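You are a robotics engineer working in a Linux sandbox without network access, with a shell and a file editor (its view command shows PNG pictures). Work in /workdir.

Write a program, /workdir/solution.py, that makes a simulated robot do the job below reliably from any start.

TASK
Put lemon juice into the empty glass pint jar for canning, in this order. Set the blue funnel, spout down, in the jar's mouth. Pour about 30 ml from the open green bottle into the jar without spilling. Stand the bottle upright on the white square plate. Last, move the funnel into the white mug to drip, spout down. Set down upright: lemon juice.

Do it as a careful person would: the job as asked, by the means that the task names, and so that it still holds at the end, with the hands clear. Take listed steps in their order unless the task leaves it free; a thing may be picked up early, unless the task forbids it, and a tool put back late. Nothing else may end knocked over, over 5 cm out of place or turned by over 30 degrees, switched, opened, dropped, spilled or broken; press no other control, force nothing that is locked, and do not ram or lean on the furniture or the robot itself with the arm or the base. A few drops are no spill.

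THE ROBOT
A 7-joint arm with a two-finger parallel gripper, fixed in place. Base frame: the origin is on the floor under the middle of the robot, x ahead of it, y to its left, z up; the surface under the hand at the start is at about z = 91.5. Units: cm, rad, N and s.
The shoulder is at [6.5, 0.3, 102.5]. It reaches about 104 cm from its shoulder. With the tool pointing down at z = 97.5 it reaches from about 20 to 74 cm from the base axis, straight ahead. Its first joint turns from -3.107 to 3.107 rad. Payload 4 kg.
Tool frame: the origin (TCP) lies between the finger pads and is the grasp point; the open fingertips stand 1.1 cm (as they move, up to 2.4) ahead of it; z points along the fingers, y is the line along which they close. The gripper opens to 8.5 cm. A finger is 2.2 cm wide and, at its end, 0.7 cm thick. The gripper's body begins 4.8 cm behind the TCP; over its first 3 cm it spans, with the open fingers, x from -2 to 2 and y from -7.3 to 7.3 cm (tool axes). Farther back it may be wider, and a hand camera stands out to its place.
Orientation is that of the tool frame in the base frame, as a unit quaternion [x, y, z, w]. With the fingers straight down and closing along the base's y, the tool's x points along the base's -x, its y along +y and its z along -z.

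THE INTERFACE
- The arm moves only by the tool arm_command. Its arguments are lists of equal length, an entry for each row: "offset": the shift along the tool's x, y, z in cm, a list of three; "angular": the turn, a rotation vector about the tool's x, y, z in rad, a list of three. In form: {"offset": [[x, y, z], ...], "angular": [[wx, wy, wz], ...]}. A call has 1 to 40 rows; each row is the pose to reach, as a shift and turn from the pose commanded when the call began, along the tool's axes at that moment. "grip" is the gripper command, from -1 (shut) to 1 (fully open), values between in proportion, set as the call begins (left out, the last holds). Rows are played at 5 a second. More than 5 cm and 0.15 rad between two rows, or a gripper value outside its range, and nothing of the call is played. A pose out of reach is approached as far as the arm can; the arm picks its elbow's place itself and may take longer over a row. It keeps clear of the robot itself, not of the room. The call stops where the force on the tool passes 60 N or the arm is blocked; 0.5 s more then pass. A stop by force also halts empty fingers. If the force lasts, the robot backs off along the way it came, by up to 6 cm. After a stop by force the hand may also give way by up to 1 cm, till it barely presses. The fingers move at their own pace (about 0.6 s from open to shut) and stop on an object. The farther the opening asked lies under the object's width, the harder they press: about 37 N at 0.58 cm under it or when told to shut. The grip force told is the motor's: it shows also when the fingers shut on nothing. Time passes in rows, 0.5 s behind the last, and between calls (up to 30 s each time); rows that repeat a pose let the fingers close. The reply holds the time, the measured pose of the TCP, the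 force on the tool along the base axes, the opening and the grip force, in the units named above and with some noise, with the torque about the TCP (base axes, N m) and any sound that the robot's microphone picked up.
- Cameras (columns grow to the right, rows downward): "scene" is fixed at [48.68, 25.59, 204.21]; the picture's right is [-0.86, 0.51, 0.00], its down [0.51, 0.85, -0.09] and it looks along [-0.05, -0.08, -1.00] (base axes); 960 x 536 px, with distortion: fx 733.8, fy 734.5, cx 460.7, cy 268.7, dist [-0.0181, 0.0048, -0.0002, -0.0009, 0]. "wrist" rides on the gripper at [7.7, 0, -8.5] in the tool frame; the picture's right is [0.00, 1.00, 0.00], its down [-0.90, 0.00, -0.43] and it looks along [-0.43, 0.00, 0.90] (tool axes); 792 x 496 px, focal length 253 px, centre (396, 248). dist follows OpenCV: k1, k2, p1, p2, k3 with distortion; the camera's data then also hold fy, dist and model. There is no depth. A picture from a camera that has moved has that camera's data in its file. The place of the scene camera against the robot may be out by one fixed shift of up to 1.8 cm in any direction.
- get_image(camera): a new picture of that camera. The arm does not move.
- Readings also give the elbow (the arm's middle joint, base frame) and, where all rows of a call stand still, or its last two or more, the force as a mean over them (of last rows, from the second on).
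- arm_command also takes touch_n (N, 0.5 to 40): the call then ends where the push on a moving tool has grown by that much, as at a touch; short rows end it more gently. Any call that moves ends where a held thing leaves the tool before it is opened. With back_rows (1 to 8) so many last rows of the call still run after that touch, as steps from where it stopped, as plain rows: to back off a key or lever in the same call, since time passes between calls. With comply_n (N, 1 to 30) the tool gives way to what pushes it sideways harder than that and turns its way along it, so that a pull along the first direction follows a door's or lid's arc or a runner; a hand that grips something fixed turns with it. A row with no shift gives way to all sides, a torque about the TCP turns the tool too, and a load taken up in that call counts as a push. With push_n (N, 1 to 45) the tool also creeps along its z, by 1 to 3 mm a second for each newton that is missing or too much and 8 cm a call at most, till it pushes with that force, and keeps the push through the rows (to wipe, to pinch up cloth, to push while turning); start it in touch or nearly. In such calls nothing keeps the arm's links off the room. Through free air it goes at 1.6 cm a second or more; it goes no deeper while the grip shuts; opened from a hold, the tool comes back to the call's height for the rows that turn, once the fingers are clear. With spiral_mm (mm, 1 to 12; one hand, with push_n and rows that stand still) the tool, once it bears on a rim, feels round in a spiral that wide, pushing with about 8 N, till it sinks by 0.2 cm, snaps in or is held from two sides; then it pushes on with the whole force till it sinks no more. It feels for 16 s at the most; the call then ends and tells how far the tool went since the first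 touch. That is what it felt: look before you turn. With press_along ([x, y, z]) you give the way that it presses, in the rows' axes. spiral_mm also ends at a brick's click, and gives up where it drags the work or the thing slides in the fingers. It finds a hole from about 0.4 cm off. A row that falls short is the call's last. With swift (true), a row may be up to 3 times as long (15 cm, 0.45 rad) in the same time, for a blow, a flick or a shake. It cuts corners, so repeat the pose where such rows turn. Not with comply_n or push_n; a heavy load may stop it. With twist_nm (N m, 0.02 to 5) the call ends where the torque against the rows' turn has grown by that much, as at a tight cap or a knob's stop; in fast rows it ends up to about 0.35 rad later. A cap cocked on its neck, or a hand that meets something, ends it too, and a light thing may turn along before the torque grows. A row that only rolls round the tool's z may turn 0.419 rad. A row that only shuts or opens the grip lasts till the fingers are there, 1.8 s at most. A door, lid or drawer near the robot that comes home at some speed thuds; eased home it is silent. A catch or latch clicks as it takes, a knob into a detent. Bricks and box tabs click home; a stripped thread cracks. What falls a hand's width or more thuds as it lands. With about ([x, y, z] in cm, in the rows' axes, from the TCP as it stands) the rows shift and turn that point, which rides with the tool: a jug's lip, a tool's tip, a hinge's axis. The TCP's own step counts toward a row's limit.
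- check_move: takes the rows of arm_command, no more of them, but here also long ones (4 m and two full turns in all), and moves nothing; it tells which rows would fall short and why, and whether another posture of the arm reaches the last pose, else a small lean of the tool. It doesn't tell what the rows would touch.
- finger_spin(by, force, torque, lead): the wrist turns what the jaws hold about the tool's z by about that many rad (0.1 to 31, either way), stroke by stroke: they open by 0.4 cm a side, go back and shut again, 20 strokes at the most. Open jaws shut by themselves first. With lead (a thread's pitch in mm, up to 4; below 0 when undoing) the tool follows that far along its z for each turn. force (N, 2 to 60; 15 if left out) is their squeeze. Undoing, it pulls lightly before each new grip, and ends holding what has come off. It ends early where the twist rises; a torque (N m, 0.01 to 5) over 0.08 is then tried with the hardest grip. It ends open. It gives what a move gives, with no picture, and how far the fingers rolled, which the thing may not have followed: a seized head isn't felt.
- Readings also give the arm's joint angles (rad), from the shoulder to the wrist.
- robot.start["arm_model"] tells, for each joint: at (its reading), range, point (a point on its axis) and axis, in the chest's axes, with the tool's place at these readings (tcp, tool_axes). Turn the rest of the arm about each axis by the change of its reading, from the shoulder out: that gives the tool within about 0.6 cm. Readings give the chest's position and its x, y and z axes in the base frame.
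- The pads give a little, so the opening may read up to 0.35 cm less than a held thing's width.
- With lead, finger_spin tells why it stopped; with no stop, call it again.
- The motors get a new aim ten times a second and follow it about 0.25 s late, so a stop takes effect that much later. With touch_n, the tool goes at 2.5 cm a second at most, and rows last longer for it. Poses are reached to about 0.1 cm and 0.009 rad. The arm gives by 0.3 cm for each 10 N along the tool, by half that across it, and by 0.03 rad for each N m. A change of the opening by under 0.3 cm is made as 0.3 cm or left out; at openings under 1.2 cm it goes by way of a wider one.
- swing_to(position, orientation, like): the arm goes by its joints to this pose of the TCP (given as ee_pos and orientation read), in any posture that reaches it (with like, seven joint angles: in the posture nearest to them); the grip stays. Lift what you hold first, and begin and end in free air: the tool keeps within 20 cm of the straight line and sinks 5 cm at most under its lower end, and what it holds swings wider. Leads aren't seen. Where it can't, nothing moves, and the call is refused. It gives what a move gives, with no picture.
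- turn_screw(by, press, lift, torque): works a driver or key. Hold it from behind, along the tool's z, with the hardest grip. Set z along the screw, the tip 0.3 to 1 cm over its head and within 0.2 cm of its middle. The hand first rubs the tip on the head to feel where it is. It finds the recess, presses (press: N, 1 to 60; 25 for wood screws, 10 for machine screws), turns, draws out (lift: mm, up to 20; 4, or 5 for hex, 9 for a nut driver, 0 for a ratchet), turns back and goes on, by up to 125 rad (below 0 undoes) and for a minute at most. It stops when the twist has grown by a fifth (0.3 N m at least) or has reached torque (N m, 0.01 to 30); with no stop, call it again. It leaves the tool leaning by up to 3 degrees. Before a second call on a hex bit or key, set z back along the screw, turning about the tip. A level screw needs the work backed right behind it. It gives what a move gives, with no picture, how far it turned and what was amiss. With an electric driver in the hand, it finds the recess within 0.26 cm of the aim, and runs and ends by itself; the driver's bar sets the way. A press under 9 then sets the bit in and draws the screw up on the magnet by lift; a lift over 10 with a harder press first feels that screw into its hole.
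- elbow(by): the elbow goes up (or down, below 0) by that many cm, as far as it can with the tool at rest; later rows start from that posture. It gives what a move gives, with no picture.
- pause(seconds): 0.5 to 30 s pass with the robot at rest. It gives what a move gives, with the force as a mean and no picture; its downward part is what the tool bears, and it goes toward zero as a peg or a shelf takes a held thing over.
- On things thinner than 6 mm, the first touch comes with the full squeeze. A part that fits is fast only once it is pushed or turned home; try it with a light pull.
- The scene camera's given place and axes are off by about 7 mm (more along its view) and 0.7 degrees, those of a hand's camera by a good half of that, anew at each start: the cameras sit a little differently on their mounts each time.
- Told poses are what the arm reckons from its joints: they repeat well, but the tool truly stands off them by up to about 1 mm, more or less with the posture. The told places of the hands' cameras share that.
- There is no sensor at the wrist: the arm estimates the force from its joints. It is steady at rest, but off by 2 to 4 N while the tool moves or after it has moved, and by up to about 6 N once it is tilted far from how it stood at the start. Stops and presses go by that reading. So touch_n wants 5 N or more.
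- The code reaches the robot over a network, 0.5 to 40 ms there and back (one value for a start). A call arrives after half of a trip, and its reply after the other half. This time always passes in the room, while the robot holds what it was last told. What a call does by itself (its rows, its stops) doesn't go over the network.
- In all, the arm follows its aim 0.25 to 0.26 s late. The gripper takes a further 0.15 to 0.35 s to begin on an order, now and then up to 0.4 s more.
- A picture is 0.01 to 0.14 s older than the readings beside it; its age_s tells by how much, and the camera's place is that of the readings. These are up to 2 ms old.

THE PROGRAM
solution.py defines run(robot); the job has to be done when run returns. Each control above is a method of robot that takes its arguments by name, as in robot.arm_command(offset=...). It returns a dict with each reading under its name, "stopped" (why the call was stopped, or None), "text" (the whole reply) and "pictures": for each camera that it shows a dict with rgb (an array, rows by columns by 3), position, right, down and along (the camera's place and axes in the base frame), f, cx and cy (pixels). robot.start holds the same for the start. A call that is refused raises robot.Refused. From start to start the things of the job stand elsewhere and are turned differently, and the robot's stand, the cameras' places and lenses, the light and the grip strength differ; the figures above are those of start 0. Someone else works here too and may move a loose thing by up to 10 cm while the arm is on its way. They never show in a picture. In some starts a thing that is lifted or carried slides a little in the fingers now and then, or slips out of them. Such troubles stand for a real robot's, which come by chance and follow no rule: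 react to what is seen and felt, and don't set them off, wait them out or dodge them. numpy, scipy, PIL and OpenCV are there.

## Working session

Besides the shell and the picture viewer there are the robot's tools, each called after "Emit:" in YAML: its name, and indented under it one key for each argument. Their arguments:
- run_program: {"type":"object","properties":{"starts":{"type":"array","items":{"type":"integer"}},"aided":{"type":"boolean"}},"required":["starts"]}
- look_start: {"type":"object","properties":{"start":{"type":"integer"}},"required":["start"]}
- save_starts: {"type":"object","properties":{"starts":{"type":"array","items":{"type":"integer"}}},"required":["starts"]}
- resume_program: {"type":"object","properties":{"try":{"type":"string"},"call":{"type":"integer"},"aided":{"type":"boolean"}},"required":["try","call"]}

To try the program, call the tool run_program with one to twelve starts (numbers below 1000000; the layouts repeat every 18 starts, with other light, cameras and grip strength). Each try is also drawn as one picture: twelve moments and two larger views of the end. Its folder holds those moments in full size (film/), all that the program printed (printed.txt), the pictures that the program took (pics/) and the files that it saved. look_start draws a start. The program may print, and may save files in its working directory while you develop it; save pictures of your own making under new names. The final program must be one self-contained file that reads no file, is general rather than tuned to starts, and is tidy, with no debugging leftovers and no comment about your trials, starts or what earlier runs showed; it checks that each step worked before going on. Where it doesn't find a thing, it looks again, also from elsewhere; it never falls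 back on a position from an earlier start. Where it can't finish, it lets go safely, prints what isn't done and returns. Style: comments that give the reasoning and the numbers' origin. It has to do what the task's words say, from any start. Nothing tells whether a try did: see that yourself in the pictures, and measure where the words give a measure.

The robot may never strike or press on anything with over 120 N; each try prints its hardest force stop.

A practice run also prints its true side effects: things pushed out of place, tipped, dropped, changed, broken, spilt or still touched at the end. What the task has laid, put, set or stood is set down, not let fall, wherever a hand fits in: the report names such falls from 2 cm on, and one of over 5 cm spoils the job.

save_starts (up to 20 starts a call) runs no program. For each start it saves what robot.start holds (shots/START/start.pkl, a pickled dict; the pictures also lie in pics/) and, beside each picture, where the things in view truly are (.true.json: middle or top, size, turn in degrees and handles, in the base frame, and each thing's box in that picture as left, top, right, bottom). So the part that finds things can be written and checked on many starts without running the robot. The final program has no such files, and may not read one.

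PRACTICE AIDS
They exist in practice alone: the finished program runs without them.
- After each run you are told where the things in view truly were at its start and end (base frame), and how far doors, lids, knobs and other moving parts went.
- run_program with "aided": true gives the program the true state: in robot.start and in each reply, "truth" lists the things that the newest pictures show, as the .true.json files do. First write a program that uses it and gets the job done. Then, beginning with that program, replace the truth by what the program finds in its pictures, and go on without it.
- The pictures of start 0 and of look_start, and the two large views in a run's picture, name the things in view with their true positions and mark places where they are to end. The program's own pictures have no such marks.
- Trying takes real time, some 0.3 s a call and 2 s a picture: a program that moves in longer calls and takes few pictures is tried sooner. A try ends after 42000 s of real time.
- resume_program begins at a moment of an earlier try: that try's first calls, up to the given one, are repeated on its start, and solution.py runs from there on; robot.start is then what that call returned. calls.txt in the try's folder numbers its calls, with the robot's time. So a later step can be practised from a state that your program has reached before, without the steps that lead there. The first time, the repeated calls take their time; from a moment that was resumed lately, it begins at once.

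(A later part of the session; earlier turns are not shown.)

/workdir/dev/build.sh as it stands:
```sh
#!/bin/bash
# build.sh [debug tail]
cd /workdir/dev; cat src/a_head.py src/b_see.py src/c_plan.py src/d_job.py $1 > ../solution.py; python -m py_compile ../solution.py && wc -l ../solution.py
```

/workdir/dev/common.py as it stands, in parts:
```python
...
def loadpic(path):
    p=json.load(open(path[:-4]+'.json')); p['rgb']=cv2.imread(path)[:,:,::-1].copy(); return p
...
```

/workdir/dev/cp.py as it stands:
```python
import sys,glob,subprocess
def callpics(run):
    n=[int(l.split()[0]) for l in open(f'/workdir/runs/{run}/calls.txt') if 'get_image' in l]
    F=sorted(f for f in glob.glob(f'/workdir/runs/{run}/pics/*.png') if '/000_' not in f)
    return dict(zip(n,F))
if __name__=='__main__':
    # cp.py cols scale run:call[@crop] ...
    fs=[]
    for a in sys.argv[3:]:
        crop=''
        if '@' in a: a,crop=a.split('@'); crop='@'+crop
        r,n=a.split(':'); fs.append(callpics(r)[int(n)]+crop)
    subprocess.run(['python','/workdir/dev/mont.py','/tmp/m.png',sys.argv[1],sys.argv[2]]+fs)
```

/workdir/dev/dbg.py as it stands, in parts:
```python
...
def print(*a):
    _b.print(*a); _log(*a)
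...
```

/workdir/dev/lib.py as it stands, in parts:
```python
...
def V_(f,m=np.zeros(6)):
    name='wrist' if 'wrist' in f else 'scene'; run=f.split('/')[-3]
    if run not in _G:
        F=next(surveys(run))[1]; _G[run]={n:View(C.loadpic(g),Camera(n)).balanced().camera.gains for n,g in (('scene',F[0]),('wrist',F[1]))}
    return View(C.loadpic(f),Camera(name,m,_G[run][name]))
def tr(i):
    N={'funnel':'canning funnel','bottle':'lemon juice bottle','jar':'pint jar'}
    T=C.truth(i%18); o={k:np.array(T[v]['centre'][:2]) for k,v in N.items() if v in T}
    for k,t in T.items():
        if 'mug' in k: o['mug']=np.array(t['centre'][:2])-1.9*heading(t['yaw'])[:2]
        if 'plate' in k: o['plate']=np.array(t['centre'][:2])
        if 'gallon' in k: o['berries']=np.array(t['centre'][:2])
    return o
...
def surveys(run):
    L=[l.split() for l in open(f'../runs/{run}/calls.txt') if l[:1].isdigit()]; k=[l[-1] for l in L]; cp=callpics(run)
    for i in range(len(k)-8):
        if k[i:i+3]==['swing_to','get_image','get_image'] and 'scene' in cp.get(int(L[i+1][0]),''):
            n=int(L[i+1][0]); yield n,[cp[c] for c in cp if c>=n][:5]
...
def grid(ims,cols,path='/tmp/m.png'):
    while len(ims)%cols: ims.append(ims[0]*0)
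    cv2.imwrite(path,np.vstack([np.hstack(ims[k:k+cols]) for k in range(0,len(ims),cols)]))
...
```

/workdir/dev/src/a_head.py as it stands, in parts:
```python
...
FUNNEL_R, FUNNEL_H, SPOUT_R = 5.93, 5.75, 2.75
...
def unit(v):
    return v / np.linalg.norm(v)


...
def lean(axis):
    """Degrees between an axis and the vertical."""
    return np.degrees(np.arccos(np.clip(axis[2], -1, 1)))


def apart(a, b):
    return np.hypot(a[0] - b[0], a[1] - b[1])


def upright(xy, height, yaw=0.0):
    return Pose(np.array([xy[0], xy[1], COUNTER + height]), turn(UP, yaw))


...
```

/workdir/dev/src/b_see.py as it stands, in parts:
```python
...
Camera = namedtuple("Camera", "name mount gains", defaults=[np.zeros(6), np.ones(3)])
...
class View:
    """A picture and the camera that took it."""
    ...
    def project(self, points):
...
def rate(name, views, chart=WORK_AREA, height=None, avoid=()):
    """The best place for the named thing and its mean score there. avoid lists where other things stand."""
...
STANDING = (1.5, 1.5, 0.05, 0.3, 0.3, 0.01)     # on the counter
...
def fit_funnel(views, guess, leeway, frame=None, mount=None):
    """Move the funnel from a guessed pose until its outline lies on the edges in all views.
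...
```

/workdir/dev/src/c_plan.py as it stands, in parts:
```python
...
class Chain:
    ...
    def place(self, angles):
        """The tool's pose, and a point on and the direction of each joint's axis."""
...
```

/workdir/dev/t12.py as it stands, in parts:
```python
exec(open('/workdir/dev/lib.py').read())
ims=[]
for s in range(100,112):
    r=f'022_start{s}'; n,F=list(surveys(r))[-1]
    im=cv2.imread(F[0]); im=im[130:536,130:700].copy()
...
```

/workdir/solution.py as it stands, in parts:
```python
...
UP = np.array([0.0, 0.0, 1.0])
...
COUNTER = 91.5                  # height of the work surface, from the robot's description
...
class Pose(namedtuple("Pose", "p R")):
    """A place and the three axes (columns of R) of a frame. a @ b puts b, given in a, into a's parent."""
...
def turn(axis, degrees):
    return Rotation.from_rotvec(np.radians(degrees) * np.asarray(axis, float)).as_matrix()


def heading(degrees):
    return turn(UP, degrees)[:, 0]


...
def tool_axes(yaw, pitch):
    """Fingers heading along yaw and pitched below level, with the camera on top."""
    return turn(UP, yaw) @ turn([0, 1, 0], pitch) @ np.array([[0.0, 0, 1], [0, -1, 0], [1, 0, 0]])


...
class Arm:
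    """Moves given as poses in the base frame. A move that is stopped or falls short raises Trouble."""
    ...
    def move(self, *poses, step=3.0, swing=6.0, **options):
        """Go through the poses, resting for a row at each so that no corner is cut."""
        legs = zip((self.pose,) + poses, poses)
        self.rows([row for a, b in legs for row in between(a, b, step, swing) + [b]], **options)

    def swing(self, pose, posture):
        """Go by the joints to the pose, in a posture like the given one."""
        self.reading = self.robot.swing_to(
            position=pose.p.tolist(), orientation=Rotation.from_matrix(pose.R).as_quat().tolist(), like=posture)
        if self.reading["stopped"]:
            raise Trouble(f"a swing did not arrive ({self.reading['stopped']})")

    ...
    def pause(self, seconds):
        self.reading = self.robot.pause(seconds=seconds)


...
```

View /tmp/m.png

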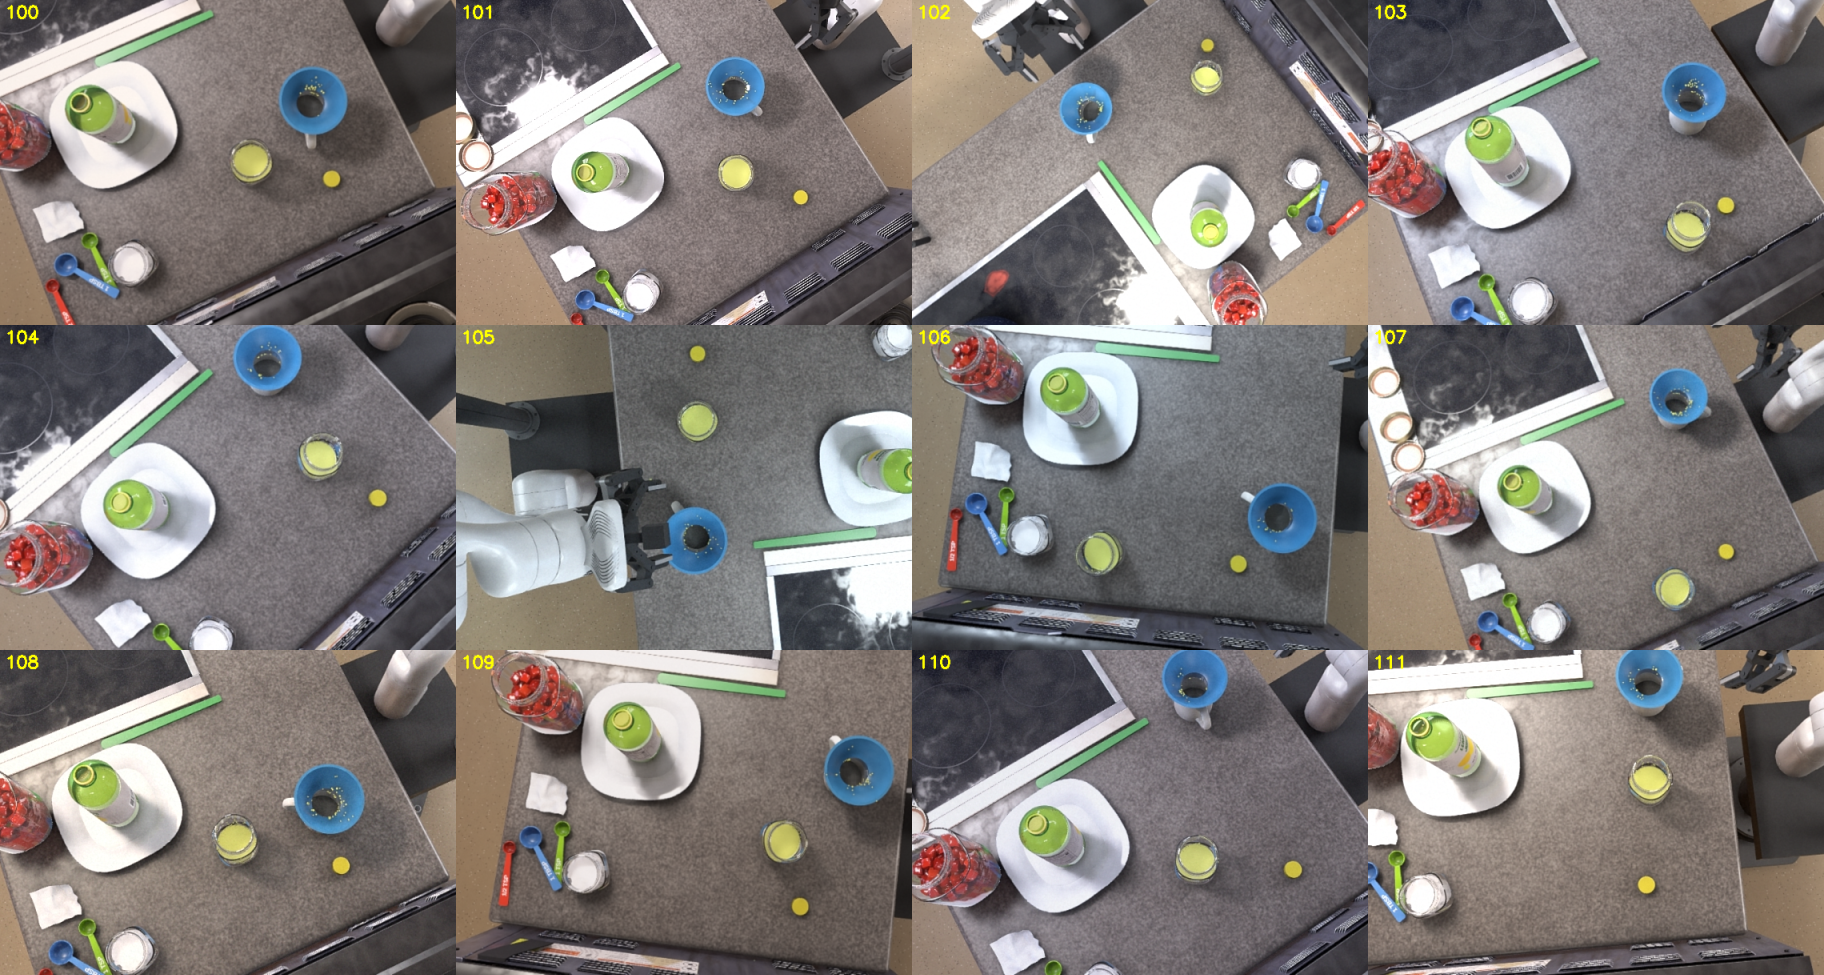

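```bash
cd /workdir/dev; cat > t13.py <<'EOF'
exec(open('/workdir/dev/lib.py').read())
np.set_printoptions(precision=2,suppress=True,linewidth=220)
def mount(run):
    F=next(surveys(run))[1]; V=[V_(f) for f in F[1:]]
    return fit_funnel(V,upright(rate('funnel',V)[0],FUNNEL_H),STANDING,mount=np.zeros(6)).mount
ims=[]
for s in (100,103,106,108,110,111):
    r=f'022_start{s}'; m=mount(r); F=list(surveys(r))[-1][1]; J=tr(s)['jar']
    for f in F[1:]:
        v=V_(f,m); c=v.project(upright(J,1.0).p); 
        im=cv2.getRectSubPix(np.ascontiguousarray(v.picture['rgb'][...,::-1]),(72,72),tuple(map(float,c)))
        im=cv2.resize(im,None,fx=4,fy=4,interpolation=cv2.INTER_CUBIC); d=v.place-upright(J,1).p
        cv2.putText(im,f"{s} {lean(unit(d)):.0f}deg",(4,16),0,.5,(0,0,255),1); ims.append(im)
grid(ims,6)
EOF
python t13.py
```

```text
(no output)
```

View /tmp/m.png

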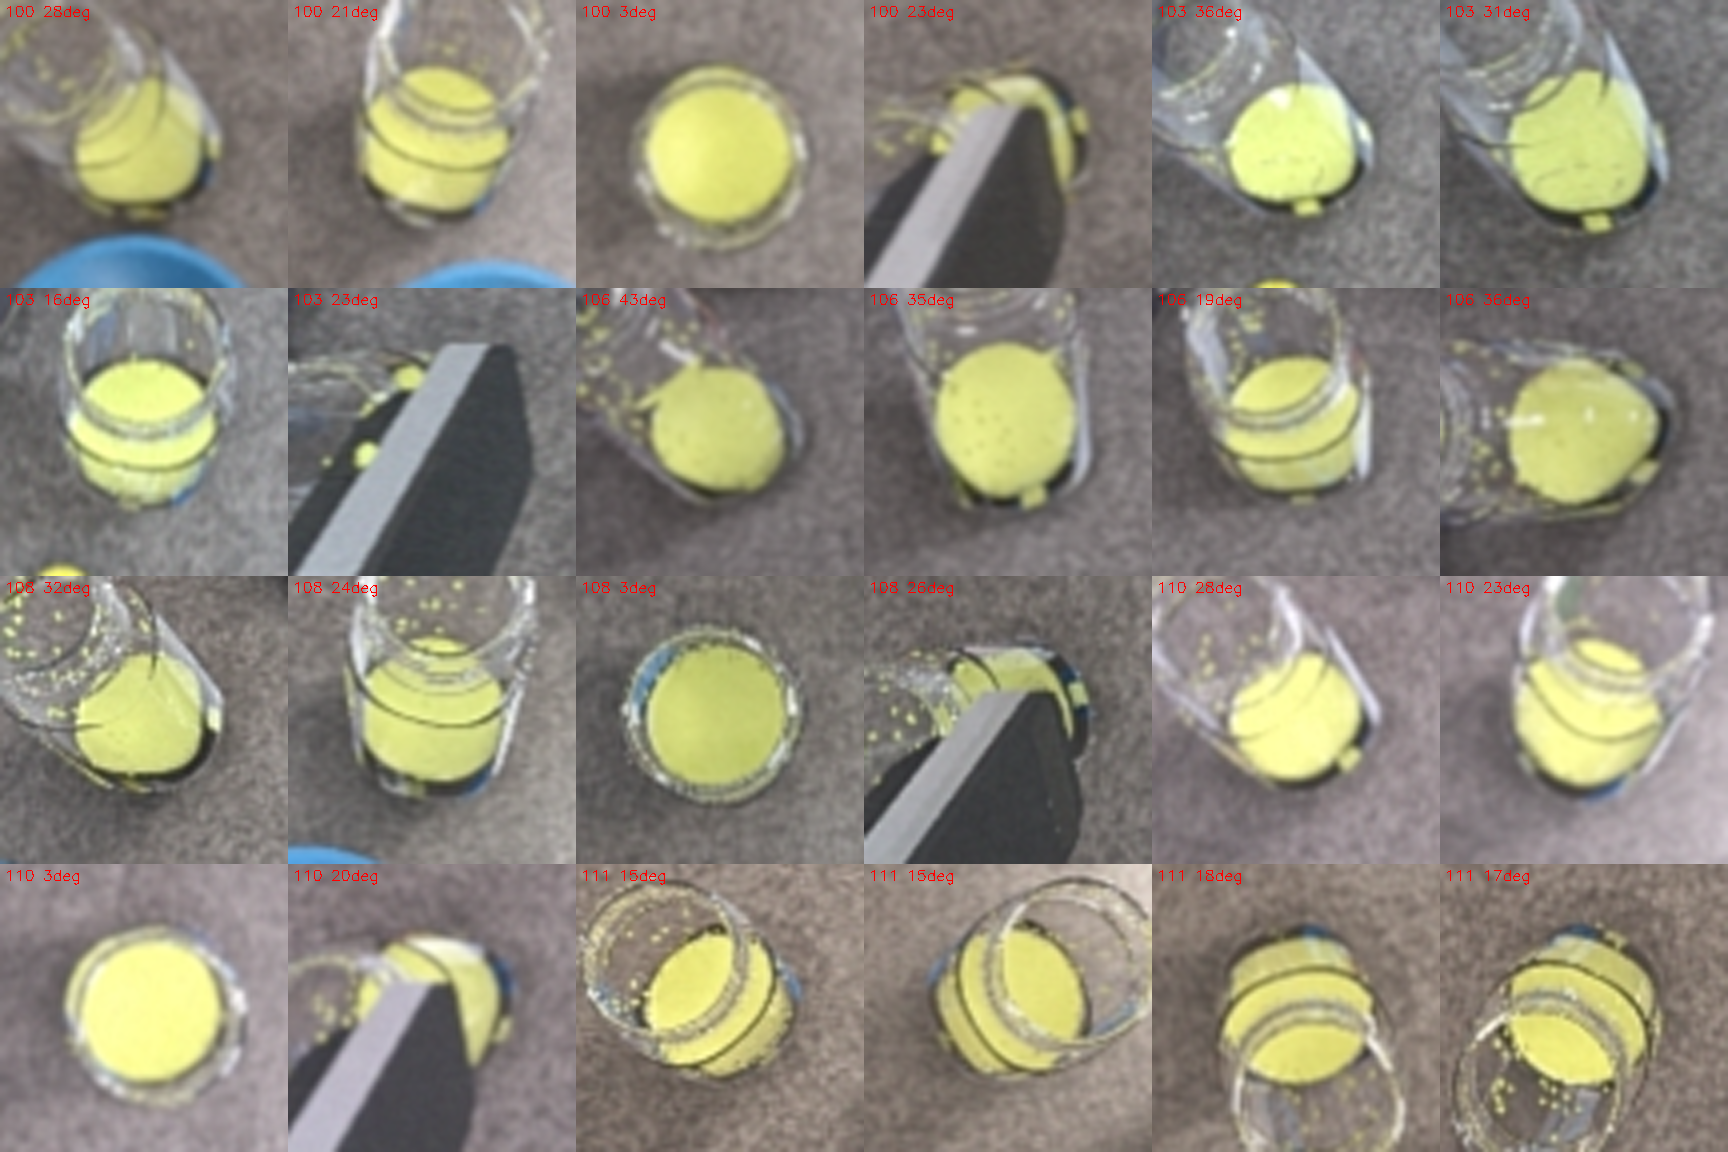

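```bash
cd /workdir/dev; cmp ../solution.py clean_022.py && echo same
cat > side.py <<'EOF'

# ======== practice: look at the jar from the side
def run(robot):
    arm = Arm(robot)
    r = robot.get_image(camera="scene"); t = r["truth"]
    things = t["things"] if isinstance(t, dict) and "things" in t else t
    if isinstance(things, dict): things = [x for v in things.values() for x in (v["things"] if isinstance(v, dict) else v)]
    xy = np.array([x for x in things if "pint jar" in x["name"]][0]["centre"][:2]); print(xy)
    R = tool_axes(60, 55) @ turn([0, 0, 1], 175)
    tcp = np.r_[xy, COUNTER + 3.5] - 8.0 * heading(60)
    arm.swing(Pose(np.r_[tcp[:2] - 3 * heading(60)[:2], 128], R), [0.3, -0.3, 0, 1.7, -0.6, 1.2, 2.0])
    print(arm.reading["joint angles"])
    arm.move(Pose(tcp - 3 * heading(60) + 3 * UP, R), step=2.0)
    arm.move(Pose(tcp, R), step=0.5, touch_n=8.0)
    arm.pause(1.0)
    robot.get_image(camera="wrist")
EOF
./build.sh side.py; for s in 110 108 102; do tail -n 1 ../runs/022_start$s/calls.txt; done
```

```text
same
1394 ../solution.py
157 299.4 s get_image
161 300.0 s get_image
149 275.2 s get_image
```

Emit:
resume_program:
  try: "022_start110"
  call: 157
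  aided: true

```text
start 110: the program ran to its end; ended at 327 s after 6 calls; force stops 0; side effects: none; picture: runs/023_start110/film.png
truly, at the start (base frame, cm): canning funnel middle [49.2, -4.2, 94.4], turned 34.0 degrees; pint jar middle [51.4, 14.4, 97.9], turned -128.0 degrees; lemon juice bottle middle [53.4, 27.4, 103.7], turned -121.0 degrees; square plate middle [70.3, -1.7, 92.6], turned -86.0 degrees; mug middle [35.0, -10.8, 96.2], turned 78.0 degrees; bottle cap middle [37.0, 25.0, 92.2], turned -90.0 degrees; bubble remover middle [56.7, -14.4, 91.8], turned 0.0 degrees
truly, at the end (base frame, cm): canning funnel middle [34.5, -12.6, 101.6], turned 34.0 degrees; pint jar middle [51.4, 14.4, 97.9], turned -128.0 degrees; lemon juice bottle middle [70.3, -1.4, 104.1], turned -165.0 degrees; square plate middle [70.3, -1.7, 92.6], turned -86.0 degrees; bottle cap middle [37.0, 25.0, 92.2], turned -90.0 degrees; bubble remover middle [56.7, -14.4, 91.8], turned 0.0 degrees; salt jar middle [76.5, 23.7, 95.4], turned -70.0 degrees; teaspoon measure middle [82.4, 21.2, 91.8], turned -88.0 degrees; paper towel middle [86.4, 10.5, 92.3], its own corners [[82.9, 14.1, 92.5], [83.4, 8.2, 94.0], [90.1, 6.9, 92.7], [90.3, 13.5, 91.5]], 88% lying open; tablespoon measure middle [85.4, 22.3, 92.1], turned -55.0 degrees; half-gallon jar middle [87.8, -6.3, 102.7], turned -84.0 degrees
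truly, parts that move: rubber strap turns from 0 (shut) to 120 (open) degrees: 0 at the start, 0 to 0 on the way, 0 at the end
[51.4 14.4]
[0.216, 0.049, 0.597, 1.244, 2.501, -1.714, 1.368]
```

```bash
cd /workdir/dev; ls ../runs/023_start110/pics | tail -4; cat > t14.py <<'EOF'
exec(open('/workdir/dev/lib.py').read())
def mount(run):
    F=next(surveys(run))[1]; V=[V_(f) for f in F[1:]]
    return fit_funnel(V,upright(rate('funnel',V)[0],FUNNEL_H),STANDING,mount=np.zeros(6)).mount
ims=[]
for a in sys.argv[1:]:
    s=int(a.split('start')[1]); f=sorted(glob.glob(f'/workdir/runs/{a}/pics/*wrist.png'))[-1]
    v=View(C.loadpic(f),Camera('wrist',mount(f'022_start{s}'))); J=tr(s)['jar']
    d=unit(np.r_[J-v.place[:2],0]); side=np.cross(d,UP); print(a,v.place,apart(J,v.place))
    u,z=np.meshgrid(np.arange(-5,5,.0125),np.arange(5,-1.5,-.0125))
    P=upright(J,0).p-3.4*d+u[...,None]*side+z[...,None]*UP
    im=cv2.remap(np.ascontiguousarray(v.picture['rgb'][...,::-1]),v.project(P).astype(np.float32),None,cv2.INTER_CUBIC)
    for h in np.arange(0,3.1,.5): y=int((5-h)/.0125); cv2.line(im,(385,y),(415,y),(0,0,255),1); cv2.putText(im,f"{h}",(418,y+4),0,.4,(0,0,255),1)
    ims.append(im); ims.append(cv2.resize(cv2.imread(f),im.shape[1::-1]))
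grid(ims,2)
EOF
python t14.py 023_start110
```

```text
188_scene.json
188_scene.png
194_wrist.json
194_wrist.png
023_start110 [42.572 -2.93  98.023] 19.449230365693953
```

View /tmp/m.png

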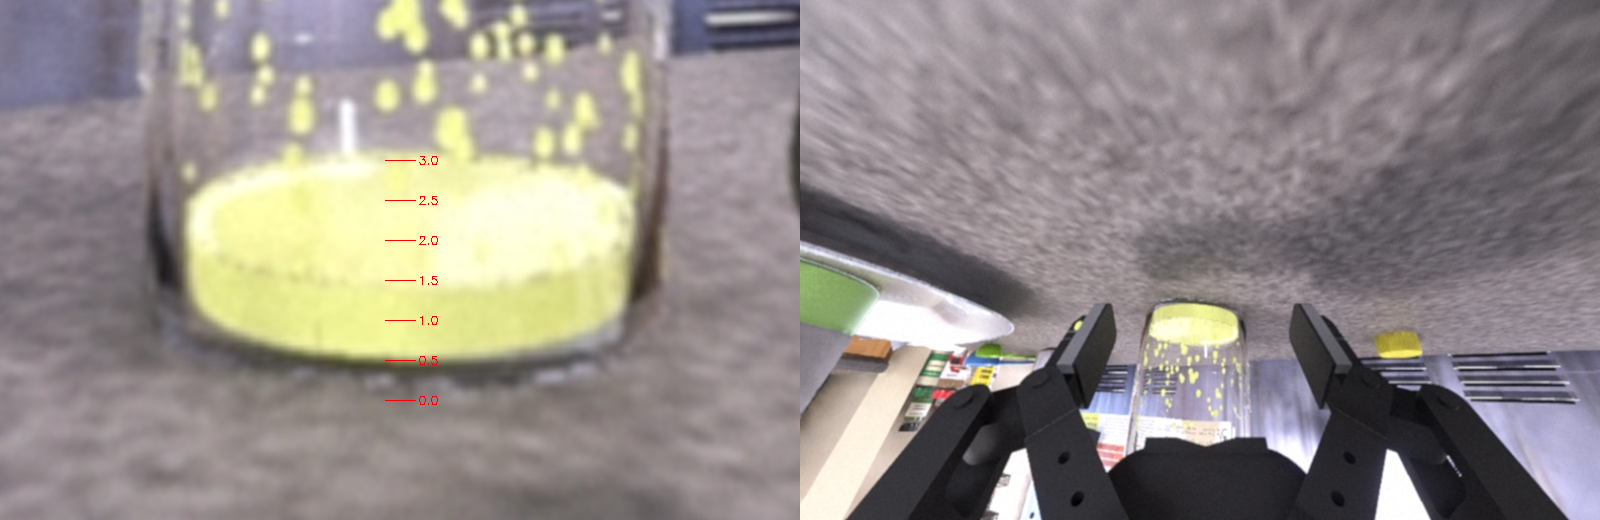

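Emit:
resume_program:
  try: "022_start108"
  call: 161
  aided: true

```text
start 108: the program ran to its end; ended at 318 s after 6 calls; force stops 0; side effects: none; picture: runs/024_start108/film.png
truly, at the start (base frame, cm): canning funnel middle [47.7, 4.5, 94.4], turned 11.0 degrees; pint jar middle [52.8, 18.7, 97.9], turned -180.0 degrees; lemon juice bottle middle [52.5, 29.0, 103.7], turned 20.0 degrees; square plate middle [70.3, 3.3, 92.6], turned -86.0 degrees; mug middle [37.5, 18.9, 96.2], turned -30.0 degrees; bubble remover middle [56.7, -9.4, 91.8], turned 0.0 degrees
truly, at the end (base frame, cm): canning funnel middle [36.0, 19.7, 101.6], turned 25.0 degrees; pint jar middle [52.8, 18.7, 97.9], turned -180.0 degrees; lemon juice bottle middle [70.3, 3.2, 104.1], turned 5.0 degrees; square plate middle [70.3, 3.3, 92.6], turned -86.0 degrees; mug middle [37.5, 18.9, 96.2], turned -29.0 degrees; bottle cap middle [37.0, 30.0, 92.2], turned -90.0 degrees; bubble remover middle [56.7, -9.4, 91.8], turned 0.0 degrees; salt jar middle [76.5, 28.7, 95.4], turned -70.0 degrees; teaspoon measure middle [82.4, 26.2, 91.9], turned -88.0 degrees; paper towel middle [86.4, 15.5, 92.3], its own corners [[82.9, 19.1, 92.5], [83.4, 13.2, 94.0], [90.1, 11.9, 92.7], [90.3, 18.5, 91.5]], 88% lying open; tablespoon measure middle [85.4, 27.3, 92.1], turned -55.0 degrees; half-gallon jar middle [87.8, -1.3, 102.7], turned -84.0 degrees
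[52.8 18.7]
[0.909, 0.11, 1.293, 1.239, 2.423, -1.719, 1.344]
```

Emit:
resume_program:
  try: "022_start102"
  call: 149
  aided: true

```text
start 102: the program crashed; ended at 290 s after 3 calls; force stops 0; side effects: funnel is still touched; picture: runs/025_start102/film.png
truly, at the start (base frame, cm): canning funnel middle [50.5, -4.0, 94.4], turned -7.0 degrees; pint jar middle [44.1, 18.9, 97.9], turned 94.0 degrees; lemon juice bottle middle [65.8, 26.1, 103.7], turned 73.0 degrees; square plate middle [70.3, -1.7, 92.6], turned -86.0 degrees; mug middle [35.4, -8.9, 96.2], turned -39.0 degrees; bubble remover middle [56.7, -14.4, 91.8], turned 0.0 degrees
truly, at the end (base frame, cm): canning funnel middle [33.9, -7.5, 101.9], turned 24.0 degrees; pint jar middle [44.1, 18.9, 97.9], turned 94.0 degrees; lemon juice bottle middle [70.8, -1.3, 104.1], turned 60.0 degrees; square plate middle [70.3, -1.7, 92.6], turned -86.0 degrees; mug middle [35.4, -8.6, 96.5], turned -39.0 degrees; bottle cap middle [37.0, 25.0, 92.2], turned -90.0 degrees; bubble remover middle [56.7, -14.4, 91.8], turned 0.0 degrees; salt jar middle [76.5, 23.7, 95.4], turned -70.0 degrees
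truly, parts that move: rubber strap turns from 0 (shut) to 120 (open) degrees: 0 at the start, 0 to 0 on the way, 0 at the end
[44.1 18.9]
[2.161, -0.873, 0.55, 1.426, 0.777, 1.801, 3.061]
Traceback (most recent call last):
  File "solution.py", line 1391, in run
    arm.move(Pose(tcp - 3 * heading(60) + 3 * UP, R), step=2.0)
    ~~~~~~~~^^^^^^^^^^^^^^^^^^^^^^^^^^^^^^^^^^^^^^^^^^^^^^^^^^^
  File "solution.py", line 939, in move
    self.rows([row for a, b in legs for row in between(a, b, step, swing) + [b]], **options)
    ~~~~~~~~~^^^^^^^^^^^^^^^^^^^^^^^^^^^^^^^^^^^^^^^^^^^^^^^^^^^^^^^^^^^^^^^^^^^^^^^^^^^^^^^
  File "solution.py", line 934, in rows
    raise Trouble(f"a move did not arrive ({stopped or 'out of reach'})")
<run_path>.Trouble: a move did not arrive (out of reach)
```

```bash
cd /workdir/dev; ./build.sh; cmp ../solution.py clean_022.py && cmp ../solution.py ../runs/022_start100/solution.py && echo restored; python t14.py 024_start108
```

```text
1378 ../solution.py
restored
024_start108 [43.192  2.038 97.73 ] 19.233406071929373
```

View /tmp/m.png

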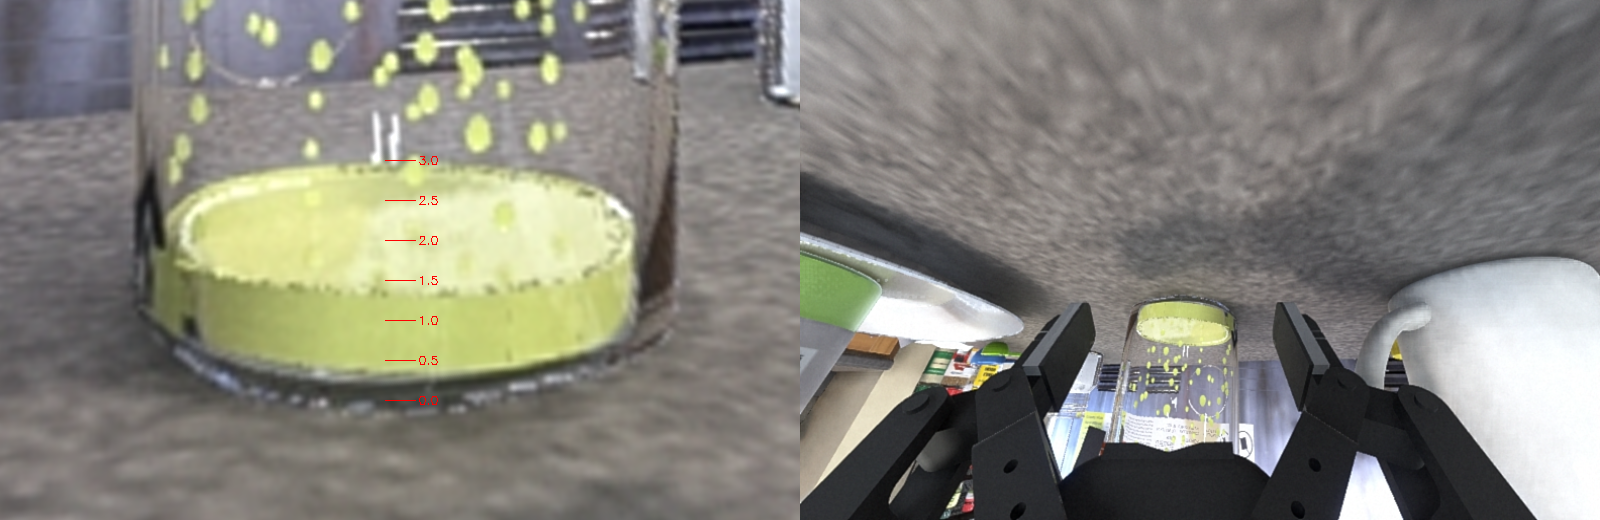

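Emit:
run_program:
  starts: [112,113,114,115,116,117,2001,3517,40404,77777,123456,987654]

```text
start 112: the program ran to its end; ended at 256 s after 132 calls; force stops 0; side effects: none; picture: runs/026_start112/film.png
truly, at the start (base frame, cm): canning funnel middle [56.5, -3.0, 94.4], turned -90.0 degrees; pint jar middle [43.6, 14.8, 97.9], turned -53.0 degrees; lemon juice bottle middle [57.6, 26.5, 103.7], turned -100.0 degrees; square plate middle [75.3, -1.7, 92.6], turned -86.0 degrees; mug middle [40.6, 0.1, 96.2], turned -162.0 degrees; bottle cap middle [42.0, 25.0, 92.2], turned -90.0 degrees
truly, at the end (base frame, cm): canning funnel middle [42.3, 0.7, 101.5], turned -31.0 degrees; pint jar middle [43.6, 14.8, 97.9], turned -53.0 degrees; lemon juice bottle middle [75.3, -1.8, 104.1], turned -147.0 degrees; square plate middle [75.3, -1.7, 92.6], turned -86.0 degrees; mug middle [40.6, 0.1, 96.2], turned -162.0 degrees; bubble remover middle [61.7, -14.4, 91.8], turned 0.0 degrees
truly, parts that move: rubber strap turns from 0 (shut) to 120 (open) degrees: 0 at the start, 0 to 0 on the way, 0 at the end
Done: 29 ml poured.

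start 113: the program ran to its end; ended at 259 s after 132 calls; force stops 0; side effects: none; picture: runs/026_start113/film.png
truly, at the start (base frame, cm): canning funnel middle [49.7, -6.9, 94.4], turned 111.0 degrees; pint jar middle [48.3, 19.7, 97.9], turned 20.0 degrees; lemon juice bottle middle [37.9, 11.7, 103.7], turned 175.0 degrees; square plate middle [70.3, -6.7, 92.6], turned -86.0 degrees; mug middle [34.6, -12.2, 96.2], turned -122.0 degrees; bottle cap middle [37.0, 20.0, 92.2], turned -90.0 degrees
truly, at the end (base frame, cm): canning funnel middle [35.6, -10.8, 101.7], turned -161.0 degrees; pint jar middle [48.3, 19.7, 97.9], turned 20.0 degrees; lemon juice bottle middle [70.4, -6.7, 104.1], turned 106.0 degrees; square plate middle [70.3, -6.7, 92.6], turned -86.0 degrees; mug middle [34.6, -12.2, 96.2], turned -122.0 degrees; bubble remover middle [56.7, -19.4, 91.8], turned 0.0 degrees
truly, parts that move: rubber strap turns from 0 (shut) to 120 (open) degrees: 0 at the start, 0 to 0 on the way, 0 at the end
Done: 34 ml poured.

start 114: the program ran to its end; ended at 264 s after 132 calls; force stops 0; side effects: none; picture: runs/026_start114/film.png
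truly, at the start (base frame, cm): canning funnel middle [48.7, -4.7, 94.4], turned 93.0 degrees; pint jar middle [32.1, 11.0, 97.9], turned 10.0 degrees; lemon juice bottle middle [51.3, 17.3, 103.7], turned -86.0 degrees; square plate middle [70.3, -1.7, 92.6], turned -86.0 degrees; mug middle [33.2, -14.5, 96.2], turned -43.0 degrees; bubble remover middle [56.7, -14.4, 91.8], turned 0.0 degrees
truly, at the end (base frame, cm): canning funnel middle [31.9, -13.4, 101.7], turned 77.0 degrees; pint jar middle [32.1, 11.0, 97.9], turned 10.0 degrees; lemon juice bottle middle [70.1, -1.6, 104.1], turned -106.0 degrees; square plate middle [70.3, -1.7, 92.6], turned -86.0 degrees; mug middle [33.2, -14.5, 96.2], turned -43.0 degrees; bubble remover middle [56.7, -14.4, 91.8], turned 0.0 degrees
truly, parts that move: rubber strap turns from 0 (shut) to 120 (open) degrees: 0 at the start, 0 to 0 on the way, 0 at the end
Done: 33 ml poured.

start 115: the program ran to its end; ended at 293 s after 156 calls; force stops 0; side effects: none; picture: runs/026_start115/film.png
truly, at the start (base frame, cm): canning funnel middle [48.4, -5.7, 94.4], turned -91.0 degrees; pint jar middle [39.7, 10.2, 97.9], turned 44.0 degrees; lemon juice bottle middle [55.3, 21.5, 103.7], turned -139.0 degrees; square plate middle [70.3, -6.7, 92.6], turned -86.0 degrees; mug middle [36.3, -16.3, 96.2], turned 98.0 degrees
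truly, at the end (base frame, cm): canning funnel middle [36.5, -18.1, 101.5], turned -30.0 degrees; pint jar middle [39.7, 10.2, 97.9], turned 44.0 degrees; lemon juice bottle middle [70.5, -6.6, 104.1], turned 172.0 degrees; square plate middle [70.3, -6.7, 92.6], turned -86.0 degrees; mug middle [36.3, -16.3, 96.2], turned 98.0 degrees; rubber strap middle [82.5, 30.4, 109.1], turned to 0.0 degrees (shut 0.0, open 120.0); salt jar middle [76.5, 18.7, 95.4], turned -70.0 degrees; bottle cap middle [37.0, 20.0, 92.2], turned -90.0 degrees
truly, parts that move: rubber strap turns from 0 (shut) to 120 (open) degrees: 0 at the start, 0 to 0 on the way, 0 at the end
Trying again, as the funnel has been moved.
Done: 29 ml poured.

start 116: the program ran to its end; ended at 261 s after 140 calls; force stops 0; side effects: none; picture: runs/026_start116/film.png
truly, at the start (base frame, cm): canning funnel middle [50.9, -2.3, 94.4], turned -176.0 degrees; pint jar middle [31.1, 12.4, 97.9], turned -1.0 degrees; lemon juice bottle middle [64.0, 14.2, 103.7], turned -22.0 degrees; square plate middle [70.3, -6.7, 92.6], turned -86.0 degrees; mug middle [31.3, -7.1, 96.2], turned 114.0 degrees; bottle cap middle [37.0, 20.0, 92.2], turned -90.0 degrees
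truly, at the end (base frame, cm): canning funnel middle [32.0, -8.7, 101.6], turned -148.0 degrees; pint jar middle [31.1, 12.4, 97.9], turned -1.0 degrees; lemon juice bottle middle [70.4, -6.5, 104.1], turned -37.0 degrees; square plate middle [70.3, -6.7, 92.6], turned -86.0 degrees; mug middle [31.3, -7.1, 96.2], turned 113.0 degrees; bubble remover middle [56.7, -19.4, 91.8], turned 0.0 degrees
truly, parts that move: rubber strap turns from 0 (shut) to 120 (open) degrees: 0 at the start, 0 to 0 on the way, 0 at the end
Done: 28 ml poured.

start 117: the program ran to its end; ended at 259 s after 132 calls; force stops 0; side effects: none; picture: runs/026_start117/film.png
truly, at the start (base frame, cm): canning funnel middle [55.0, -5.4, 94.4], turned 178.0 degrees; pint jar middle [46.5, 17.7, 97.9], turned -6.0 degrees; lemon juice bottle middle [68.6, 27.8, 103.7], turned -176.0 degrees; square plate middle [75.3, -1.7, 92.6], turned -86.0 degrees; mug middle [40.4, 3.7, 96.2], turned 56.0 degrees; bottle cap middle [42.0, 25.0, 92.2], turned -90.0 degrees
truly, at the end (base frame, cm): canning funnel middle [39.4, 2.2, 101.7], turned -106.0 degrees; pint jar middle [46.5, 17.7, 97.9], turned -6.0 degrees; lemon juice bottle middle [75.5, -1.6, 104.1], turned 163.0 degrees; square plate middle [75.3, -1.7, 92.6], turned -86.0 degrees; mug middle [40.4, 3.7, 96.2], turned 56.0 degrees; bubble remover middle [61.7, -14.4, 91.8], turned 0.0 degrees
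truly, parts that move: rubber strap turns from 0 (shut) to 120 (open) degrees: 0 at the start, 0 to 0 on the way, 0 at the end
Done: 33 ml poured.

start 2001: the program ran to its end; ended at 278 s after 141 calls; force stops 0; side effects: none; picture: runs/026_start2001/film.png
truly, at the start (base frame, cm): canning funnel middle [54.6, 5.5, 94.4], turned -84.0 degrees; pint jar middle [39.9, 6.6, 97.9], turned -46.0 degrees; lemon juice bottle middle [51.0, 23.4, 103.7], turned -156.0 degrees; square plate middle [75.3, -1.7, 92.6], turned -86.0 degrees; mug middle [37.1, -11.7, 96.2], turned -151.0 degrees; bubble remover middle [61.7, -14.4, 91.8], turned 0.0 degrees
truly, at the end (base frame, cm): canning funnel middle [38.8, -10.8, 101.7], turned -86.0 degrees; pint jar middle [39.9, 6.6, 97.9], turned -46.0 degrees; lemon juice bottle middle [75.7, -0.5, 104.1], turned 162.0 degrees; square plate middle [75.3, -1.7, 92.6], turned -86.0 degrees; mug middle [37.1, -11.7, 96.2], turned -150.0 degrees; bubble remover middle [61.7, -14.4, 91.8], turned 0.0 degrees
truly, parts that move: rubber strap turns from 0 (shut) to 120 (open) degrees: 0 at the start, 0 to 0 on the way, 0 at the end
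Done: 33 ml poured.

start 3517: the program ran to its end; ended at 254 s after 132 calls; force stops 0; side effects: none; picture: runs/026_start3517/film.png
truly, at the start (base frame, cm): canning funnel middle [48.4, -5.7, 94.4], turned -91.0 degrees; pint jar middle [39.7, 10.2, 97.9], turned 44.0 degrees; lemon juice bottle middle [55.3, 21.5, 103.7], turned -139.0 degrees; square plate middle [70.3, -6.7, 92.6], turned -86.0 degrees; mug middle [36.3, -16.3, 96.2], turned 98.0 degrees; bottle cap middle [37.0, 20.0, 92.2], turned -90.0 degrees
truly, at the end (base frame, cm): canning funnel middle [36.5, -18.2, 101.7], turned -15.0 degrees; pint jar middle [39.7, 10.2, 97.9], turned 44.0 degrees; lemon juice bottle middle [70.7, -6.1, 104.1], turned 178.0 degrees; square plate middle [70.3, -6.7, 92.6], turned -86.0 degrees; mug middle [36.3, -16.3, 96.2], turned 98.0 degrees; bubble remover middle [56.7, -19.4, 91.8], turned 0.0 degrees
truly, parts that move: rubber strap turns from 0 (shut) to 120 (open) degrees: 0 at the start, 0 to 0 on the way, 0 at the end
Done: 32 ml poured.

start 40404: the program ran to its end; ended at 256 s after 132 calls; force stops 0; side effects: none; picture: runs/026_start40404/film.png
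truly, at the start (base frame, cm): canning funnel middle [50.5, -4.0, 94.4], turned -7.0 degrees; pint jar middle [44.1, 18.9, 97.9], turned 94.0 degrees; lemon juice bottle middle [65.8, 26.1, 103.7], turned 73.0 degrees; square plate middle [70.3, -1.7, 92.6], turned -86.0 degrees; mug middle [35.4, -8.9, 96.2], turned -39.0 degrees; bubble remover middle [56.7, -14.4, 91.8], turned 0.0 degrees
truly, at the end (base frame, cm): canning funnel middle [33.9, -7.9, 101.6], turned 40.0 degrees; pint jar middle [44.1, 18.9, 97.9], turned 94.0 degrees; lemon juice bottle middle [70.2, -1.9, 104.1], turned 58.0 degrees; square plate middle [70.3, -1.7, 92.6], turned -86.0 degrees; mug middle [35.4, -8.9, 96.2], turned -39.0 degrees; bubble remover middle [56.7, -14.4, 91.8], turned 0.0 degrees
truly, parts that move: rubber strap turns from 0 (shut) to 120 (open) degrees: 0 at the start, 0 to 0 on the way, 0 at the end
Done: 31 ml poured.

start 77777: the program ran to its end; ended at 263 s after 132 calls; force stops 0; side effects: none; picture: runs/026_start77777/film.png
truly, at the start (base frame, cm): canning funnel middle [47.7, 2.9, 94.4], turned 1.0 degrees; pint jar middle [50.5, 27.3, 97.9], turned -163.0 degrees; lemon juice bottle middle [63.5, 21.7, 103.7], turned 63.0 degrees; square plate middle [70.3, -1.7, 92.6], turned -86.0 degrees; mug middle [33.3, -6.2, 96.2], turned 146.0 degrees; bottle cap middle [37.0, 25.0, 92.2], turned -90.0 degrees
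truly, at the end (base frame, cm): canning funnel middle [34.9, -7.2, 101.7], turned 78.0 degrees; pint jar middle [50.5, 27.3, 97.9], turned -163.0 degrees; lemon juice bottle middle [70.1, -1.7, 104.1], turned 28.0 degrees; square plate middle [70.3, -1.7, 92.6], turned -86.0 degrees; mug middle [33.3, -6.2, 96.2], turned 146.0 degrees; bubble remover middle [56.7, -14.4, 91.8], turned 0.0 degrees
truly, parts that move: rubber strap turns from 0 (shut) to 120 (open) degrees: 0 at the start, 0 to 0 on the way, 0 at the end
Done: 28 ml poured.

start 123456: the program ran to its end; ended at 259 s after 132 calls; force stops 0; side effects: none; picture: runs/026_start123456/film.png
truly, at the start (base frame, cm): canning funnel middle [50.5, -4.0, 94.4], turned -7.0 degrees; pint jar middle [44.1, 18.9, 97.9], turned 94.0 degrees; lemon juice bottle middle [65.8, 26.1, 103.7], turned 73.0 degrees; square plate middle [70.3, -1.7, 92.6], turned -86.0 degrees; mug middle [35.4, -8.9, 96.2], turned -39.0 degrees; bottle cap middle [37.0, 25.0, 92.2], turned -90.0 degrees
truly, at the end (base frame, cm): canning funnel middle [34.1, -7.9, 101.6], turned 38.0 degrees; pint jar middle [44.1, 18.9, 97.9], turned 94.0 degrees; lemon juice bottle middle [70.1, -1.6, 104.1], turned 53.0 degrees; square plate middle [70.3, -1.7, 92.6], turned -86.0 degrees; mug middle [35.4, -8.9, 96.2], turned -39.0 degrees; bubble remover middle [56.7, -14.4, 91.8], turned 0.0 degrees
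truly, parts that move: rubber strap turns from 0 (shut) to 120 (open) degrees: 0 at the start, 0 to 0 on the way, 0 at the end
Done: 32 ml poured.

start 987654: the program ran to its end; ended at 256 s after 132 calls; force stops 0; side effects: none; picture: runs/026_start987654/film.png
truly, at the start (base frame, cm): canning funnel middle [50.5, -4.0, 94.4], turned -7.0 degrees; pint jar middle [44.1, 18.9, 97.9], turned 94.0 degrees; lemon juice bottle middle [65.8, 26.1, 103.7], turned 73.0 degrees; square plate middle [70.3, -1.7, 92.6], turned -86.0 degrees; mug middle [35.4, -8.9, 96.2], turned -39.0 degrees; bottle cap middle [37.0, 25.0, 92.2], turned -90.0 degrees
truly, at the end (base frame, cm): canning funnel middle [34.1, -7.9, 101.7], turned 23.0 degrees; pint jar middle [44.1, 18.9, 97.9], turned 94.0 degrees; lemon juice bottle middle [70.2, -1.3, 104.1], turned 53.0 degrees; square plate middle [70.3, -1.7, 92.6], turned -86.0 degrees; mug middle [35.4, -8.9, 96.2], turned -39.0 degrees; bubble remover middle [56.7, -14.4, 91.8], turned 0.0 degrees
truly, parts that move: rubber strap turns from 0 (shut) to 120 (open) degrees: 0 at the start, 0 to 0 on the way, 0 at the end
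Done: 33 ml poured.
```

```bash
cd /workdir/dev; cmp ../solution.py ../runs/026_start112/solution.py && cmp ../solution.py ../runs/022_start100/solution.py && echo "same file"
cat > t12.py <<'EOF'
exec(open('/workdir/dev/lib.py').read())
ims=[]
for r in sorted(os.listdir('../runs')):
    if r[:3] not in ('022','026'): continue
    S=list(surveys(r)); ns=[n for n,_ in S]
    L=[l.split() for l in open(f'../runs/{r}/calls.txt') if l[:1].isdigit()]
    print(r,'calls between surveys',np.diff(ns),'|',open(f'../runs/{r}/printed.txt').read().strip().replace('\n',' / ')[:140])
    if r[:3]=='026':
        im=cv2.imread(S[-1][1][0]); cv2.putText(im,r[9:],(10,40),0,1.3,(0,255,255),3); ims.append(cv2.resize(im,None,fx=.62,fy=.62,interpolation=cv2.INTER_AREA))
grid(ims,3)
EOF
python t12.py
```

```text
same file
022_start100 calls between surveys [25 32 57 32] | Done: 31 ml poured.
022_start101 calls between surveys [16 32 57 32] | Trying again, as the funnel has been moved. / Done: 29 ml poured.
022_start102 calls between surveys [40 66 32] | Done: 28 ml poured.
022_start103 calls between surveys [32 48 48 32] | Trying again, as the bottle has slid too far to be poured from. / Done: 28 ml poured.
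022_start104 calls between surveys [32 57 32] | Done: 28 ml poured.
022_start105 calls between surveys [32 57 32] | Done: 29 ml poured.
022_start106 calls between surveys [56 57 32] | Done: 30 ml poured.
022_start107 calls between surveys [32 57 32] | Done: 28 ml poured.
022_start108 calls between surveys [25 36 57 32] | Done: 34 ml poured.
022_start109 calls between surveys [32 57 32] | Done: 29 ml poured.
022_start110 calls between surveys [25 32 57 32] | Done: 29 ml poured.
022_start111 calls between surveys [32 57 32] | Done: 29 ml poured.
026_start112 calls between surveys [32 57 32] | Done: 29 ml poured.
026_start113 calls between surveys [32 57 32] | Done: 34 ml poured.
026_start114 calls between surveys [32 57 32] | Done: 33 ml poured.
026_start115 calls between surveys [16 40 57 32] | Trying again, as the funnel has been moved. / Done: 29 ml poured.
026_start116 calls between surveys [40 57 32] | Done: 28 ml poured.
026_start117 calls between surveys [32 57 32] | Done: 33 ml poured.
026_start123456 calls between surveys [32 57 32] | Done: 32 ml poured.
026_start2001 calls between surveys [32 66 32] | Done: 33 ml poured.
026_start3517 calls between surveys [32 57 32] | Done: 32 ml poured.
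026_start40404 calls between surveys [32 57 32] | Done: 31 ml poured.
026_start77777 calls between surveys [32 57 32] | Done: 28 ml poured.
026_start987654 calls between surveys [32 57 32] | Done: 33 ml poured.
```

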